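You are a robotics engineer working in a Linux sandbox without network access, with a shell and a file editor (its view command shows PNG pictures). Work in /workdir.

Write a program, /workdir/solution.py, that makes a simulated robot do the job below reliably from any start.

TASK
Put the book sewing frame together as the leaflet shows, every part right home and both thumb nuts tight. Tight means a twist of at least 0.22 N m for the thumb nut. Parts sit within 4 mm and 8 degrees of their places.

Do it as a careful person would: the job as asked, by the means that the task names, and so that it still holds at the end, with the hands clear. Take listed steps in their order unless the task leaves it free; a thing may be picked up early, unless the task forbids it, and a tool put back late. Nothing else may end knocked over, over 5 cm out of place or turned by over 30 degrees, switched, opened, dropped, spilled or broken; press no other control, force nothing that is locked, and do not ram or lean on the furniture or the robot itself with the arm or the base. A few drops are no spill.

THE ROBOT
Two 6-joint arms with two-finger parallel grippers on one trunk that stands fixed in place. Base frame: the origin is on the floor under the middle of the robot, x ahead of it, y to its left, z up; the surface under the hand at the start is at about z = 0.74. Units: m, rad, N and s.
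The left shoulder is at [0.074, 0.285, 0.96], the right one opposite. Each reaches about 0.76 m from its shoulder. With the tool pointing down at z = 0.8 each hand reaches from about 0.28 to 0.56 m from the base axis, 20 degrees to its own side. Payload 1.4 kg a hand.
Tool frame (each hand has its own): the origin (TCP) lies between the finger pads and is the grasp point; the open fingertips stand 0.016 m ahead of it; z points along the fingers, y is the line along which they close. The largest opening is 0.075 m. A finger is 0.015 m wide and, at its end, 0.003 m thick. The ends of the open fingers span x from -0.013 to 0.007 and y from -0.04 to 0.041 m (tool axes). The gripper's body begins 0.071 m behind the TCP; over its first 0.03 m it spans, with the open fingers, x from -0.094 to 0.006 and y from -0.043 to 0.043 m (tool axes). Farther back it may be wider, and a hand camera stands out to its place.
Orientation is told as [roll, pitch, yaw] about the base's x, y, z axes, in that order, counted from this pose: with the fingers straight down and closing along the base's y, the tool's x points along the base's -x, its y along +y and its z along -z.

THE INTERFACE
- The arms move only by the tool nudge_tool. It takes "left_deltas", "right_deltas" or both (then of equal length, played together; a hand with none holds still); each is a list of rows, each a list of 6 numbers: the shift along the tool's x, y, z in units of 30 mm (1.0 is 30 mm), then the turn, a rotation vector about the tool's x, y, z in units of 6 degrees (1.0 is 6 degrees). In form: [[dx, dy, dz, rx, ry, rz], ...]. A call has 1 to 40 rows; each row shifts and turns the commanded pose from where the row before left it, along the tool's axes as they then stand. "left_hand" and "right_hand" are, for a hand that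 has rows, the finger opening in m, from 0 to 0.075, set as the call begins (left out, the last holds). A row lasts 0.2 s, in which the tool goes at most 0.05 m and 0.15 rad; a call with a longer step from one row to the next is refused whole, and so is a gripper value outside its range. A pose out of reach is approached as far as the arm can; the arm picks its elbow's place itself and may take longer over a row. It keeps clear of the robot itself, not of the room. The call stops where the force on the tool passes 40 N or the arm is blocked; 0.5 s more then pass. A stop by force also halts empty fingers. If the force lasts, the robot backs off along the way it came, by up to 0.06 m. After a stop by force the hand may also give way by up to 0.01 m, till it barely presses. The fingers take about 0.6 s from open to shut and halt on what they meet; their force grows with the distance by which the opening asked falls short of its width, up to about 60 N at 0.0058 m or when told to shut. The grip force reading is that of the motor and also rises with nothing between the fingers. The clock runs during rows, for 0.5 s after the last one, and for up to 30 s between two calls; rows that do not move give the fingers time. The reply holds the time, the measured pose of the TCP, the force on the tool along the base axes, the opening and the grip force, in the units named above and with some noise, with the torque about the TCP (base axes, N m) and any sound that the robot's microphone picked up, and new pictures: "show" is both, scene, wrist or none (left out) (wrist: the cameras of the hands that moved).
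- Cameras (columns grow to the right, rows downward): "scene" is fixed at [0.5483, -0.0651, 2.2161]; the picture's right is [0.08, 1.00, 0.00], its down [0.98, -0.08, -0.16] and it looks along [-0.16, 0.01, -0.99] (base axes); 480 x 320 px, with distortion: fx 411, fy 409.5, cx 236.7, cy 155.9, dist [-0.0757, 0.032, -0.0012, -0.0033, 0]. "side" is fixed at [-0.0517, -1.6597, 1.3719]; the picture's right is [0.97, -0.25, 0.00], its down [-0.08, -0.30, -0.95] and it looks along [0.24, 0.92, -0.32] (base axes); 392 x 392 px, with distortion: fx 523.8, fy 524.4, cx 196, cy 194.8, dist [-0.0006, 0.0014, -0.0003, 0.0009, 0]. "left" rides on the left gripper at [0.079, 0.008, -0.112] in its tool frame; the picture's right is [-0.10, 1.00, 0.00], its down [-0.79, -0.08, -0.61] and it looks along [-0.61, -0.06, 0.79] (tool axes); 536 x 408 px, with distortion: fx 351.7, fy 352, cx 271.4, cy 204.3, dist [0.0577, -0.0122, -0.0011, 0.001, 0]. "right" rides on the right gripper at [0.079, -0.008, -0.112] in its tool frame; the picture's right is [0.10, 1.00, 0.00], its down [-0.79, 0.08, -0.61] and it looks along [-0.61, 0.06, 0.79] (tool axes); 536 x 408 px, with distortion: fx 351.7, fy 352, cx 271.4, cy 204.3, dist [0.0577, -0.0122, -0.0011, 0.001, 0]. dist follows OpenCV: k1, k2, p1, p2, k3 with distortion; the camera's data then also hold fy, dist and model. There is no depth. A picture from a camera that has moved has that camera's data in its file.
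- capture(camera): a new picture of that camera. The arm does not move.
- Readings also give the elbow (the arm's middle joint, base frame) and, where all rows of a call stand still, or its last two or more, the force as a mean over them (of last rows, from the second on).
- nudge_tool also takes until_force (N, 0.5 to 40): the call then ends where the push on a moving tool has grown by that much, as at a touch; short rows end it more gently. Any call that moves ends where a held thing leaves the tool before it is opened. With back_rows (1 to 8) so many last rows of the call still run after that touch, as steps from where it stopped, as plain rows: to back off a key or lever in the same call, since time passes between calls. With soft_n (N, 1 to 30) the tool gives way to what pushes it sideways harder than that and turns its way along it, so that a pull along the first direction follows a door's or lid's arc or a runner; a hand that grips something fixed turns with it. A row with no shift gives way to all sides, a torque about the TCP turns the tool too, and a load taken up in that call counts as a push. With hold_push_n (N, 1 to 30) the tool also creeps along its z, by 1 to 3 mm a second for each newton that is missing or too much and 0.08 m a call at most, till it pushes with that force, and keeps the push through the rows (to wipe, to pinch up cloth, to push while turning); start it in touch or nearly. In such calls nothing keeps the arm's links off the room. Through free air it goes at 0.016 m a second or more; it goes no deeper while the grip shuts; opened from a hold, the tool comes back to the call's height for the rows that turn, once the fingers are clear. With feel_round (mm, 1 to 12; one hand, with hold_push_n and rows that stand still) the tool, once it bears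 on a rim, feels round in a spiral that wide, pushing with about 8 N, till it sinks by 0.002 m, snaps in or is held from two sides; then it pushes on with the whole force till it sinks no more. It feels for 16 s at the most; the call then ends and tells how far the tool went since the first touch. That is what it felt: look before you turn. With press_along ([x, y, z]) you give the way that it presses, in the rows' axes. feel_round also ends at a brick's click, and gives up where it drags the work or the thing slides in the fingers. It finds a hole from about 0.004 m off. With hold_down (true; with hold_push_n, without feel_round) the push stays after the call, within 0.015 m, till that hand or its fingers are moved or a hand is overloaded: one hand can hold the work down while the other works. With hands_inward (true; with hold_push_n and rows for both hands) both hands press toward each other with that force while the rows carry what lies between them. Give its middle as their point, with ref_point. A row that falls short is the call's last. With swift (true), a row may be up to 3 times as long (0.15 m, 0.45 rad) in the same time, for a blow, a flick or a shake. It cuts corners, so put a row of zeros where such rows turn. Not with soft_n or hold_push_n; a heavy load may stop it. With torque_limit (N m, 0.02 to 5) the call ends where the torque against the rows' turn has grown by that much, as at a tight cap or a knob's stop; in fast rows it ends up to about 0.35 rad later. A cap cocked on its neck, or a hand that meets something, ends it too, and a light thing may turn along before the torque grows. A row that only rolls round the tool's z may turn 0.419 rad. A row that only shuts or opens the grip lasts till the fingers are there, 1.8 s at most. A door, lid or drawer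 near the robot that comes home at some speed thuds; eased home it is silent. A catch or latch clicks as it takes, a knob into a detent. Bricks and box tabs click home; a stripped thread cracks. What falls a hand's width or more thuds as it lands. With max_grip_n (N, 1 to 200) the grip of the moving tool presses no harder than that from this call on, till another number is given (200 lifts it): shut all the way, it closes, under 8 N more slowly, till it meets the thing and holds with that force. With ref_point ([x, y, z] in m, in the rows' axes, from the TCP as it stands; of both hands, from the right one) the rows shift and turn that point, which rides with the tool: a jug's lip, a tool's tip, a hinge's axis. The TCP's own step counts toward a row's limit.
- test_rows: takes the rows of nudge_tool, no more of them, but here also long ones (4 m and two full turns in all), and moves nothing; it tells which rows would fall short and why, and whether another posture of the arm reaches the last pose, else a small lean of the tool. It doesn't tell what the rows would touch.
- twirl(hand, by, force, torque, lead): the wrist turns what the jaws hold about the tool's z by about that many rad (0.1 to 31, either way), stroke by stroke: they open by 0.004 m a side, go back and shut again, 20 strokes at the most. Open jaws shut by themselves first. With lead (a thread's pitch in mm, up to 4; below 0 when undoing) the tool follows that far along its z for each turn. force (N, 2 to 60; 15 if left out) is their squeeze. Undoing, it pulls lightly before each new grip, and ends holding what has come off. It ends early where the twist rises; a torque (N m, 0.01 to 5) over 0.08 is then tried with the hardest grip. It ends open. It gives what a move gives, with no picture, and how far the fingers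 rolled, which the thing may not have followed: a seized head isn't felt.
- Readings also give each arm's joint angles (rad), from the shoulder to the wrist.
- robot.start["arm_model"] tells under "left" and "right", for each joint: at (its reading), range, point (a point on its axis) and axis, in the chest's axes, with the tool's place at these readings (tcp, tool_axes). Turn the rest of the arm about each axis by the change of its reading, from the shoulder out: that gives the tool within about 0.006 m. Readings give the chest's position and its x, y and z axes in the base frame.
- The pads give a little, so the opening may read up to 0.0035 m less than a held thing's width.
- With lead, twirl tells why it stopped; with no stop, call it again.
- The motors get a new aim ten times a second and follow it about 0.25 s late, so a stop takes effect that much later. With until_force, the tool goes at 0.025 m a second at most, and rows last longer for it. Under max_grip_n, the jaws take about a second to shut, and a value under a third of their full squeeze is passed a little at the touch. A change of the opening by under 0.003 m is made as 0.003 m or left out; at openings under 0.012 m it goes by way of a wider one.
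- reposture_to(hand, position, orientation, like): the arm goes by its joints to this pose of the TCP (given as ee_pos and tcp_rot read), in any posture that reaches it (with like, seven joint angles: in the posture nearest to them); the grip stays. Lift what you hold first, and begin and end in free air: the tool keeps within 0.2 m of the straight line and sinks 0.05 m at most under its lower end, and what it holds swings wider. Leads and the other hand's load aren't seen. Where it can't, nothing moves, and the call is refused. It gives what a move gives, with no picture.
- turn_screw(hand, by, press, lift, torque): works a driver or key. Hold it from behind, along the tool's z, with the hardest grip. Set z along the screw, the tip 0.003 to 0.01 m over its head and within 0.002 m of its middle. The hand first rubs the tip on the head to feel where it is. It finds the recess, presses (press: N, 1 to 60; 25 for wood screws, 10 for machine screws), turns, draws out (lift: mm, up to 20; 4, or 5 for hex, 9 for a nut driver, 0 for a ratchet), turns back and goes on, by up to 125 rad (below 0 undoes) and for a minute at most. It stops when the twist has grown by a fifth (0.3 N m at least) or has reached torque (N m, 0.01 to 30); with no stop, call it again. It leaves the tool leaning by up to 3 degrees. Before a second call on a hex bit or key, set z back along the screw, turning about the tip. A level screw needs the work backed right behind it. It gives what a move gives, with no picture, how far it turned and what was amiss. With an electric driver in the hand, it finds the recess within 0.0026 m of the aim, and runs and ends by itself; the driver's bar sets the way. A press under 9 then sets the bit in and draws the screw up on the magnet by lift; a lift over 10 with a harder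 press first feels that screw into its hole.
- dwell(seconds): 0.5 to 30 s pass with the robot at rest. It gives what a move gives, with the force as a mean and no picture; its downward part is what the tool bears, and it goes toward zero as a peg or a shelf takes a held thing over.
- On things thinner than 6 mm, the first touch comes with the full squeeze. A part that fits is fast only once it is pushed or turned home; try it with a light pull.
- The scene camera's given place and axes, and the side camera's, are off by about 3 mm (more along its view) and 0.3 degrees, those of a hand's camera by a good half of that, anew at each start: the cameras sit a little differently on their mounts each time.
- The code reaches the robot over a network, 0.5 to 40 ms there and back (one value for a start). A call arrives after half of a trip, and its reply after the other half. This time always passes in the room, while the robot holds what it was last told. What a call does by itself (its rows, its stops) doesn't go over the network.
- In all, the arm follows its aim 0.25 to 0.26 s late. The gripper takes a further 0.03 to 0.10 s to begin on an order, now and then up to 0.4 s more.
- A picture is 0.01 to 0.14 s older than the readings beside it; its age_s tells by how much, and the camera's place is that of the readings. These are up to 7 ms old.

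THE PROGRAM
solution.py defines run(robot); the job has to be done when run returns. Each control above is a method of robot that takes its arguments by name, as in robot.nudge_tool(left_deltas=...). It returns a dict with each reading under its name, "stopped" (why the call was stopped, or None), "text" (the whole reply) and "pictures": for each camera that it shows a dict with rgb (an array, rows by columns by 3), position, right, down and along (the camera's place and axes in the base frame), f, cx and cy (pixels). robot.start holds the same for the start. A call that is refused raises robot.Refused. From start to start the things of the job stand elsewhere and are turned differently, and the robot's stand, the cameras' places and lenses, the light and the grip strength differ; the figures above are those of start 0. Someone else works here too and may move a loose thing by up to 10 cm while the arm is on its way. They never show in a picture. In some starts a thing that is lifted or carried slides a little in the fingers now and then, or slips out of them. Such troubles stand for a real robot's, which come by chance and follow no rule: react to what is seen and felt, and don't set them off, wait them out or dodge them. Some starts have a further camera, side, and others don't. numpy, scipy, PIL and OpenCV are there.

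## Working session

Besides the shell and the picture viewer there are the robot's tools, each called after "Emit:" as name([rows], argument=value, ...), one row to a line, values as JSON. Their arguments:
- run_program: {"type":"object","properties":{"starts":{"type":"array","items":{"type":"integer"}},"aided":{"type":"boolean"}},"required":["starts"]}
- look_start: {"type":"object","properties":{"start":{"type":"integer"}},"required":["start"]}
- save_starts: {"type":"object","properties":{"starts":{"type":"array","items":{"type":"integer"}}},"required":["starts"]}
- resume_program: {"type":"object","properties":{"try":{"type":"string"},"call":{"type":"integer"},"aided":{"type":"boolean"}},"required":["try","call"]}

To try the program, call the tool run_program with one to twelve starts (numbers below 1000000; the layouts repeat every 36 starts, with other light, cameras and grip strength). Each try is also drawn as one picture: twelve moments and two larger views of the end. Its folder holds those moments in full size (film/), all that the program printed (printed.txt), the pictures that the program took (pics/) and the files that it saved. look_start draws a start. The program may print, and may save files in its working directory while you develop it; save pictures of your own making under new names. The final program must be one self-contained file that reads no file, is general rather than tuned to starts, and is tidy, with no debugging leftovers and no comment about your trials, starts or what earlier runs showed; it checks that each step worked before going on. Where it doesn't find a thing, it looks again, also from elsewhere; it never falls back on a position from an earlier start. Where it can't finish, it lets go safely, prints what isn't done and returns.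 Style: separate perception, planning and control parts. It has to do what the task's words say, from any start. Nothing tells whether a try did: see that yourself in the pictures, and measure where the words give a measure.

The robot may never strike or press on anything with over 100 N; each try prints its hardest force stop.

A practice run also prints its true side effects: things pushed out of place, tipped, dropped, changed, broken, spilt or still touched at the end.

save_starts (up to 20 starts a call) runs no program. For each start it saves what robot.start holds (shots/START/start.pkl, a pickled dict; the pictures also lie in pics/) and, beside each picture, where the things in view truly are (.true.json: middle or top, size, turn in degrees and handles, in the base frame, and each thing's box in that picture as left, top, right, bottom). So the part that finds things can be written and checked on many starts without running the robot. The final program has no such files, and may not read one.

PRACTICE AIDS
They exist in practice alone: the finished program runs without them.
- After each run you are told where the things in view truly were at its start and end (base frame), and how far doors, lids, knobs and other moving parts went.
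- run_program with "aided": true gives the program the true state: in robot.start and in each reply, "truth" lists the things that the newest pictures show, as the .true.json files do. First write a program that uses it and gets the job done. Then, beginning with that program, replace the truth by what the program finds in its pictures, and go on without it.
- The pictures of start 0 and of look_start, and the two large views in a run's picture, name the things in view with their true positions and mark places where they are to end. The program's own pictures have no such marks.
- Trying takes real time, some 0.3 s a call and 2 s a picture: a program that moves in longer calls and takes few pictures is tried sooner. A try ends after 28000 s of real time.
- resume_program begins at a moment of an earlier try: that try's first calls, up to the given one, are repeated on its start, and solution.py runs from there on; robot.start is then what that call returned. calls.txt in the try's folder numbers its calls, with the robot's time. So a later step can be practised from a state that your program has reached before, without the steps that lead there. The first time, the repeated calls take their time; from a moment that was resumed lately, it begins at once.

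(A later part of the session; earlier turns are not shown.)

```bash
cd /workdir && wc -l src/* && ls runs | tail -8 && cat dev/s.sh dev/l.sh dev/build.sh
```

```text
   156 src/a_basics.py
   160 src/b_shapes.py
   160 src/c_parts.py
   155 src/d_vision.py
   163 src/e_world.py
   100 src/f_eyes.py
   346 src/g_bench.py
   248 src/h_plan.py
   154 src/i_plan.py
   186 src/k_arm.py
    46 src/l_fitting.py
   305 src/m_hands.py
   249 src/p_job.py
  2428 total
028_start3
028_start6
029_start3
030_start3
031_start0
031_start22
031_start25
031_start6
#!/bin/bash
# short summary of run logs
for d in /workdir/runs/$1; do echo "## $(basename $d)"; awk '/^= step/{if(l)print l" m"m; l=$3" "$4" "$5" "$6" "$7; m=0; next} /^   miss/{m++} /!!|^= (F|C|D|e)/{if(l)print l" m"m; l=""; print substr($0,1,190)}' $d/log.txt | sed 's/ real//' | awk '/^[0-9]/{printf "%s; ",$0; n=1; next} {if(n)print ""; n=0; print}'; done
#!/bin/bash
# l.sh RUN [from step] [extra regexp]: log without the routine sightings
awk -v s="= step ${2:-1} " 'index($0,s){f=1} f' /workdir/runs/$1/log.txt | grep -E "^=|^  [>!]|miss|\* |False${3:+|$3}" | cut -c1-${W:-150}
#!/bin/bash
# build.sh "debug args" -> debug build ; build.sh final -> plain
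cd /workdir
if [ "$1" = final ]; then cat src/[a-p]_*.py > solution.py; else (cat src/[a-p]_*.py dev/dbg.py; echo "def run(robot): debug(robot, $1)") > solution.py; fi
python -c "import ast;ast.parse(open('/workdir/solution.py').read())"
```

```bash
cd /workdir && dev/s.sh '031*' | cut -c1-220 | head -200
```

```text
## 031_start0
1 survey c0 t0 m0; 2 lay_out c38 t94 m0; 2 move_aside hanger@81 c38 t94 m0; 2 move_aside nut@132 c38 t94 m0; 2 move_aside hanger@27 c38 t94 m0; 2 move_aside nut@-132 c38 t94 m0; 2 move_aside hanger@-27 c38 t94 m0; 2 move
  !! SETBACK c897 p202 the hanger cannot be taken where it lies ['fit']
  !! SETBACK c897 p202 the hanger cannot be taken where it lies ['fit']
  !! SETBACK c897 p202 the hanger cannot be taken where it lies ['fit']
= FAILED the hanger cannot be taken where it lies
= end c897 t1341 1719 cpu 86
## 031_start22
1 survey c0 t0 m0; 
  !! SETBACK c3 p3 the bed or a stand is not to be seen ['survey']
2 lay_out c42 t99 m0; 2 move_aside hanger@81 c42 t99 m0; 2 move_aside hanger@27 c62 t125 m0; 2 move_aside nut@132 c81 t152 m0; 2 move_aside nut@-132 c81 t152 m0; 2 move_aside hanger@-27 c81 t152 m0; 2 move_aside hanger@-
  !! 276 nudge_tool ['stopped in row 11 (right hand): the held thing left the tool; the commanded pose is now the measured one']
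  !! SETBACK c276 p81 the right arm stopped: stopped in row 11 (right hand): the held thing left the tool; the commanded pose is now the measured one ['fit', 'insert', 'go', 'travel', 'follo
10 fit collar@132 c381 t577 m0; 
  !! SETBACK c386 p115 the collar is not where it was ['fit', 'pick', 'reach_for']
11 fit collar@-132 c421 t633 m0; 12 fit crossbar@0 c449 t673 m0; 13 fit nut@-132 c478 t708 m10; 
  !! SETBACK c576 p171 the nut is not right home ['fit', 'insert']
  !! SETBACK c730 p206 the nut does not go in ['fit', 'insert', 'find_way_in']
  !! SETBACK c731 p206 the nut cannot be fitted as it is held ['fit', 'insert']
= FAILED there is no place to lay the nut down
= end c732 t965 1022 cpu 93
## 031_start25
1 survey c0 t0 m0; 2 lay_out c94 t204 m0; 2 move_aside hanger@-81 c94 t204 m0; 2 move_aside nut@-132 c114 t235 m0; 2 move_aside hanger@-27 c114 t235 m0; 2 move_aside nut@132 c114 t235 m0; 2 move_aside hanger@27 c114 t235
  !! SETBACK c973 p246 the hanger does not go in ['fit', 'insert', 'find_way_in']
  !! SETBACK c1111 p278 the hanger does not go in ['fit', 'insert', 'find_way_in']
  !! SETBACK c1233 p310 the hanger does not go in ['fit', 'insert', 'find_way_in']
= FAILED the hanger does not go in
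= end c1357 t1881 2342 cpu 140
## 031_start6
1 survey c0 t0 m0; 2 lay_out c27 t70 m0; 2 move_aside hanger@81 c27 t70 m0; 
  !! SETBACK c32 p12 the hanger lies otherwise than it seemed ['move_aside', 'pick', 'reach_for']
2 move_aside nut@132 c53 t117 m0; 2 move_aside hanger@27 c72 t146 m0; 2 move_aside nut@-132 c92 t172 m0; 2 move_aside hanger@-27 c92 t172 m0; 2 move_aside hanger@-81 c113 t207 m0; 2 move_aside crossbar@0 c132 t232 m0; 3 
  !! SETBACK c810 p188 the hanger cannot be fitted as it is held ['fit', 'insert']
  !! SETBACK c829 p193 the hanger cannot be fitted as it is held ['fit', 'insert']
19 fit hanger@-27 c901 t1403 m2; 20 fit hanger@-81 c948 t1471 m15; 
  !! SETBACK c1098 p262 the hanger does not go in ['fit', 'insert', 'find_way_in']
  !! SETBACK c1226 p294 the hanger does not go in ['fit', 'insert', 'find_way_in']
  !! SETBACK c1368 p326 the hanger does not go in ['fit', 'insert', 'find_way_in']
= FAILED the hanger does not go in
= end c1504 t2021 2545 cpu 166
```

```bash
cd /workdir && cat src/l_fitting.py src/m_hands.py
```

```text
class Fitting:
    """A held part on its way to its seat, which is given in the frame of a base."""

    def __init__(self, arm, base, local):
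        self.arm, self.part, self.base, self.local = arm, arm.held, base, local
        self.onlooker = None
        surface = self.part.shape.surface
        self.span = 0 if KINDS[self.part.name].turns > 4 else min(surface[surface[:, 2] < 0.01, 0].max(), POSTS[1] * MM)
        self.sole = Z * (0 if self.seat()[2, 2] > 0 else surface[:, 2].max())

    def seat(self):
        return self.base.pose() @ self.local

    def foot(self):
        return apply(self.part.pose(), self.sole)

    def height(self):
        """How far the part's higher end stands above its place."""
        ends = self.sole + np.outer((-1, 1), X) * self.span
        return (apply(self.part.pose(), ends) - apply(self.seat(), ends))[:, 2].max()

    def tool(self, height):
        return pose(height * Z) @ self.seat() @ inverse(self.part.local)

    def _slant(self):
        """The foot's twist for each metre that a dip raises it."""
        effect = self.arm.effects(self.foot())[:, 1]
        return effect / effect[2]

    def landing(self, height):
        """The shift and the turn against the seat with which a dip from here passes a height."""
        off = np.concatenate([self.foot() - apply(self.seat(), self.sole), rot_vector(self.part.pose() @ inverse(self.seat()))])
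        return (off - self._slant() * (off[2] - height))[[0, 1, 5]]

    def hover(self, height, above, mark):
        """The tool pose, point and weights for settling where a dip will pass a height with this shift and turn."""
        slant, sole = self._slant(), apply(self.seat(), self.sole)
        off = np.array([mark[0], mark[1], height, 0, 0, mark[2]]) + above * slant
        tool = pose(off[:3]) @ turned_about(sole, rot(off[3:])) @ self.seat() @ inverse(self.part.local)
        shear = np.eye(6)
        shear[:, 2] -= slant * [1, 1, 0, 1, 1, 1]
        tolerance = [0.5 * MM, 0.5 * MM, 2.2 * MM, 0.03, 1.5 * MM / max(self.span, 0.05), 0.5 * MM / max(self.span, 0.02) if self.span else 0.1]
        weights = adjoint(pose(axes=self.seat()[:3, :3].T)) @ shear / np.array(tolerance)[:, None]
        return tool, apply(self.part.local, self.sole), weights


class Hunt:
    """Where a hole may truly be, as a shift along x and y and a turn against where it is believed to be."""

    CATCH = 0.9 * MM

    def __init__(self, span, sight):
        draws = np.random.default_rng(0).standard_t(4, (500, 4)).clip(-5, 5)
        self.scale = np.array([1, 1, span + min(span, 0.008)])
        self.marks = np.column_stack([draws[:, :2] * 0.6 * MM + draws[:, 2:3] * sight[:2] * MM, draws[:, 3] * (0.004 + 0.2 * MM / max(span, 0.008))])
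        self.odds = np.ones(len(draws))

    def _catches(self, tried):
        return np.exp(-(norm((tried[..., None, :] - self.marks) * self.scale) / self.CATCH) ** 3)

    def best(self):
        chances = self._catches(self.marks) * self.odds
        return np.average(self.marks, 0, chances[chances.sum(1).argmax()])

    def rule_out(self, tried):
        self.odds *= 1 - 0.9 * self._catches(tried)


class Hands:
    """What the arms can do. One of them works while the other is parked or looks on."""

    HOVER = 0.004
    GRASP_WEIGHTS = np.diag(1 / np.array([1.5 * MM] * 3 + [2.5 * DEG] * 3))

    def __init__(self, bench):
        self.bench, self.world, self.arms = bench, bench.world, list(bench.arms.values())

    # --- Moving and looking ---

    def planner(self, arm, opening=None):
        load = arm.held and (arm.held.shape, arm.held.local)
        bodies = bodies_of(self.bench, (arm.held,)) + other_arm_bodies(self.bench, arm)
        return Planner(arm, self.bench.level, bodies, opening or arm.opening, None if opening else load, reserve=0.005)

    def travel(self, arm, q):
        path = self.planner(arm).route(q) if np.isfinite(q).all() else None
        if path is None:
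            raise Setback(f"there is no free way for the {arm.side} arm")
        arm.follow(path, still=2)

    def park(self, arm):
        parked = PARKED * [SIDES[arm.side], 1, 1, 1, 1, 1]
        arm.bound_for = None
        if way_length(arm.q, parked) > 0.05:
            self.travel(arm, parked)

    def go(self, arm, tool, opening=None):
        """Takes a hand to a pose; its fingers go to an opening at whichever end leaves them the narrower on the way."""
        for other in self.arms:
            if other is not arm:
                self.park(other)
        if opening and opening < arm.opening - 0.003 and self.planner(arm, opening).clearance(arm.q[None])[0] > 0.004:
            arm.grip(opening, still=1)
        arm.bound_for = self.planner(arm).joints(tool)
        self.travel(arm, arm.bound_for)
        if opening and abs(opening - arm.opening) > 0.003:
            arm.grip(opening, still=2)
        arm.synchronise()

    def view(self, point, distance, earlier, arms=None):
        """Looks at a point from a place that is not among the earlier ones, and adds that place to them."""
        arm, tool = plan_view(self.bench, point, distance, arms or [arm for arm in self.arms if not arm.held], earlier, -0.1)
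        if arm is None:
            return {}
        self.go(arm, tool, WIDEST)
        earlier.append(self.bench.eyes.cameras[arm.side].pose()[:3, 3])
        return self.bench.look(arm)

    # --- Taking and letting go ---

    def reach_for(self, part, transfer):
        """Brings the open fingers round a part."""
        def tool(back):
            return part.pose() @ transfer.grasp @ pose(-back * Z)

        arm, opening, planned = transfer.arm, transfer.grip.opening, tool(0)
        self.go(arm, tool(APPROACH), opening)
        if not self.bench.look(arm).get(part):
            raise Missing(part)
        if norm(twist_between(planned, tool(0)) * [1, 1, 1, 0.05, 0.05, 0.05]) > 0.012:
            raise Setback(f"the {part.name} lies otherwise than it seemed")
        arm.line(tool(0.02))
        if self.bench.look(arm).get(part) is False:
            raise Missing(part)
        arm.line(tool(0.002), 0.006)
        arm.settle(tool(0.0005), np.zeros(3), self.GRASP_WEIGHTS, 2)
        shallow = apply(inverse(transfer.grasp), np.array(transfer.grip.holds) * MM)[:, 2].min() > 0.011
        if shallow and middle_of(part)[2] - self.bench.floor(middle_of(part)) < 0.0085:
            arm.dip(arm.tool()[:3, 3], 0.004)

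    def squeeze(self, arm, grip, force=200):
        arm.grip(0, max_grip_n=force)
        if not arm.spans(grip):
            arm.grip(0)
        if not arm.spans(grip):
            self.back_off(arm, grip)
            raise Setback("the fingers missed their part")

    def back_off(self, arm, grip):
        arm.held = None
        arm.grip(None, still=0)
        arm.grip(max(grip.opening, min(arm.opening + 0.008, WIDEST)))
        for shift in (-0.025 * arm.tool()[:3, 2], 0.02 * Z, -0.012 * arm.tool()[:3, 2]):
            if np.isfinite(self.planner(arm).joints(pose(shift) @ arm.tool())).all():
                return arm.line(pose(shift) @ arm.tool())

    def pick(self, part, transfer):
        arm = transfer.arm
        self.reach_for(part, transfer)
        self.squeeze(arm, transfer.grip)
        self.bench.take_up(part, arm, transfer.grip)
        arm.line(pose(LIFT * Z) @ arm.tool(), 0.006, still=2, learn=False)
        self.check_hold(arm)

    def check_hold(self, arm):
        if not arm.spans(arm.hold):
            raise Setback(f"the {arm.held.name} slipped")
        return self.bench.look(arm)

    def put_down(self, arm, goal):
        part = arm.held
        self.go(arm, pose(0.02 * Z) @ goal @ inverse(part.local))
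        self.check_hold(arm)
        arm.line(pose(0.003 * Z) @ goal @ inverse(part.local), 0.006)
        arm.line(pose(-0.002 * Z) @ goal @ inverse(part.local), 0.003, learn=False)
        self.world.put(part, None, pose((part.pose() - goal)[:3, 3] * [1, 1, 0]) @ goal, 0)
        self.world.loosen(part, spread((2, 2, 0), (0, 0, min(5, 0.2 / part.shape.radius))), level_frame(part))
        self.back_off(arm, arm.hold)
        if not self.bench.look(arm).get(part):
            raise Missing(part)

    # --- Fitting ---

    def insert(self, arm, base, seat_pose, depth):
        """Slides the held part down into or onto its seat, given in the frame of the base, and leaves it there."""
        part, bench = arm.held, self.bench
        planner = self.planner(arm, arm.hold.opening)
        goals = base.pose() @ seat_pose @ KINDS[part.name].symmetries
        cost, _, goal = plan_placing(planner, inverse(part.local)[None], np.zeros(1), goals, depth)
        if np.isinf(cost):
            raise Awkward(f"the {part.name} cannot be fitted as it is held")
        fitting = Fitting(arm, base, inverse(base.pose()) @ goal)
        self.go(arm, fitting.tool(depth + OVERHEAD))
        if self.check_hold(arm).get(bench.bed) is False:
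            raise Missing(bench.bed)
        arm.line(fitting.tool(depth + self.HOVER + 0.003), 0.006, still=2)
        self.check_hold(arm)
        self.find_way_in(fitting, depth)
        self.slide_home(fitting, planner)
        self.world.put(part, base, fitting.local, SEATED_PLAY[part.name] + spread((0, 0, 2), 0))
        self.back_off(arm, arm.hold)
        if bench.look(arm).get(part) and fitting.height() > 0.003:
            raise Setback(f"the {part.name} is not right home")
        self.world.constrain(part, base, np.eye(6)[2], twist_between(part.local, fitting.local)[2], 0.1 * MM)

    def call_onlooker(self, fitting):
        """Brings the other hand's camera to where it sees the held part from the side."""
        others = [arm for arm in self.arms if arm is not fitting.arm]
        arm, tool = plan_view(self.bench, (fitting.foot() + middle_of(fitting.part)) / 2, 0.24, others, [], 0.65)
        if arm is not None:
            arm.grip(WIDEST, still=0)
            self.travel(arm, self.planner(arm).joints(tool))
            fitting.onlooker = arm
            self.inspect(fitting)

    def inspect(self, fitting):
        """Looks at a held part and its seat, either of which may have given way at a touch."""
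        self.world.loosen(fitting.part, IN_HAND_PLAY, inverse(fitting.part.local))
        self.bench.sway((fitting.base, fitting.base.parent or fitting.base), 0.2)
        if fitting.onlooker:
            self.bench.look(fitting.onlooker)
        self.check_hold(fitting.arm)

    def find_way_in(self, fitting, depth):
        """Lines the part up just above its way in and dips it, till it goes in instead of landing on the rim."""
        arm, part = fitting.arm, fitting.part
        eye = self.bench.eyes.cameras[arm.side].pose()[:3, 3]
        hunt = Hunt(fitting.span, unit(fitting.foot() - eye))
        for attempt in range(15):
            if attempt == 2 * (norm(fitting.foot() - arm.tool()[:3, 3]) < 0.08):
                self.call_onlooker(fitting)
            mark = hunt.best()
            for _ in range(5):
                if arm.settle(*fitting.hover(depth, self.HOVER, mark), tries=1):
                    break
            tried = fitting.landing(depth)
            arm.dip(fitting.foot(), fitting.height() - depth + 0.007)
            if fitting.height() < depth - 0.003:
                self.inspect(fitting)
                if fitting.height() < depth - 0.0025:
                    return
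            hunt.rule_out(tried)
            arm.dip(fitting.foot(), min(fitting.height() - depth, 0) - self.HOVER - 0.002)
            self.inspect(fitting)
        arm.line(fitting.tool(depth + OVERHEAD))
        raise Setback(f"the {part.name} does not go in")

    def slide_home(self, fitting, planner):
        """Lowers a part that has entered as far as the fingers have room, and presses it there."""
        arm, part = fitting.arm, fitting.part
        heights = np.arange(9) * MM
        gaps_left = planner.clearance(np.nan_to_num(arm.linkage.joints(np.array([fitting.tool(h) for h in heights]))))
        end = heights[np.argmax(gaps_left >= min(0.001, gaps_left.max()))]
        self.world.loosen(part, spread((0.5, 0.5, 0), 0))
        self.world.constrain(part, fitting.base, np.eye(6)[:2], twist_between(part.pose(), fitting.seat())[:2], 0.6 * MM)
        push = 0
        for _ in range(12):
            before = fitting.height()
            step = max(end, before - 0.016)
            push = max(push, 2 * (step == 0))
            arm.line(fitting.tool(step), 0.005, learn=False, extra=arm.offset_for(fitting.foot(), -push * Z))
            if step == end and fitting.height() < end + 0.002:
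                self.inspect(fitting)
                if fitting.height() < end + 0.002:
                    return
            if fitting.height() > before - 0.002:
                push = min(push + 3, 12)
        raise Setback(f"the {part.name} sticks on its way home")

    def drag(self, anchor, transfer, target):
        """Slides the bed to a pose by an anchor that sits in it."""
        arm, grip, bed, step = transfer.arm, transfer.grip, self.bench.bed, 0.012
        self.reach_for(anchor, transfer)
        self.squeeze(arm, grip)
        start, placed = arm.tool(), bed.pose()
        way = (target @ inverse(placed) @ start - start)[:3, 3]
        turn = heading(target @ inverse(placed))

        def along(distance):
            return pose(unit(way) * distance) @ turned_about(start[:3, 3], rot_z(turn * distance / norm(way))) @ start

        def done():
            return (arm.tool() - start)[:3, 3] @ unit(way)

        pull, trim = 3.0, np.zeros(6)
        try:
            for _ in range(round(norm(way) / step) + 12):
                before = done()
                if before > norm(way) - 0.005 or not arm.spans(grip):
                    break
                trim = np.clip(trim + 0.4 * (arm.joints(along(before)) - arm.q), -0.06, 0.06)
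                extra = trim + arm.offset_for(arm.tool()[:3, 3], pull * unit(way) - 2 * Z)
                arm.follow([arm.joints(along(before + share * step)) for share in (0.5, 1)], 0, extra, learn=False)
                pull = np.clip(pull + 1.5 * (1 - (done() - before) / step), 0, 18)
        finally:
            moved = pose((arm.tool() - start)[:3, 3] * [1, 1, 0]) @ turned_about(start[:3, 3], rot_z(heading(arm.tool() @ inverse(start))))
            self.world.put(bed, None, moved @ placed, spread((5, 5, 0), (0, 0, 4)))
            self.back_off(arm, grip)
        if not self.bench.look(arm).get(bed):
            raise Missing(bed)

    # --- Screwing ---

    def screw(self, nut, upright, arm, grasp, headings):
        """Runs a nut down its stud, stroke by stroke with a grip so light that it slips at the end, and tightens it."""
        def tools(angles, rise=0.004):
            return pose(apply(upright.pose(), (NUT_TIGHT + rise) * Z), rot_z(angles)) @ grasp

        def height():
            self.bench.sway((upright.parent,), 0.15)
            self.world.loosen(nut, spread((0.1, 0.1, 1), (0, 0, 15)))
            self.bench.look(arm)
            return apply(nut.local, nut.shape.middle)[2] - nut.shape.middle[2] - NUT_TIGHT

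        self.go(arm, tools(headings[0]) @ pose(-0.02 * Z), NUT_GRIP.opening)
        height()
        arm.line(tools(headings[0]), 0.006)
        stroke, felt = headings[0] - headings[-1], []
        while len(felt) * stroke < 2 * NUT_TURNS:
            arm.synchronise()
            left = height()
            heavy = not felt or felt[-1] > min(0.16, np.median(felt) + 0.05) or len(felt) * stroke > NUT_TURNS
            if left < 0.0035 and heavy and self.nip_up(arm, nut, tools(headings[0], 0.001)):
                return self.back_off(arm, NUT_GRIP)
            rise = np.clip(left, 0.002, 0.006)
            arm.settle(tools(headings[0], rise), np.zeros(3), self.GRASP_WEIGHTS)
            self.squeeze(arm, NUT_GRIP, 8)
            arm.follow([arm.joints(tool) for tool in tools(headings[1:], rise)], learn=False)
            felt.append(arm.twist())
            arm.grip(NUT_GRIP.opening)
            arm.follow([arm.joints(tool) for tool in tools(headings[-2::-1], rise + 0.002)], still=0)
        raise Setback("a thumb nut does not come down")

    def nip_up(self, arm, nut, tool):
        """Turns a nut by small steps in a hard grip, if it has come down. Tells whether it is tight."""
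        def turn(start, steps):
            arm.follow([arm.joints(turned_about(middle_of(nut), rot_z(-0.02 * steps)) @ start)], still=2, learn=False)
            return arm.twist()

        arm.settle(tool, np.zeros(3), self.GRASP_WEIGHTS)
        idle = np.median([turn(tool, steps) for steps in range(2, 6)][1:])
        self.squeeze(arm, NUT_GRIP)
        start, twists = arm.tool(), [0]
        while len(twists) < 6 or max(twists) > 0.014 * len(twists):
            twists.append(turn(start, len(twists)) - max(idle, 0))
            if np.mean(twists[-2:]) > NUT_TORQUE or sum(twist > 0.8 * NUT_TORQUE for twist in twists) > 6:
                return True
        arm.grip(NUT_GRIP.opening)
        return False
```

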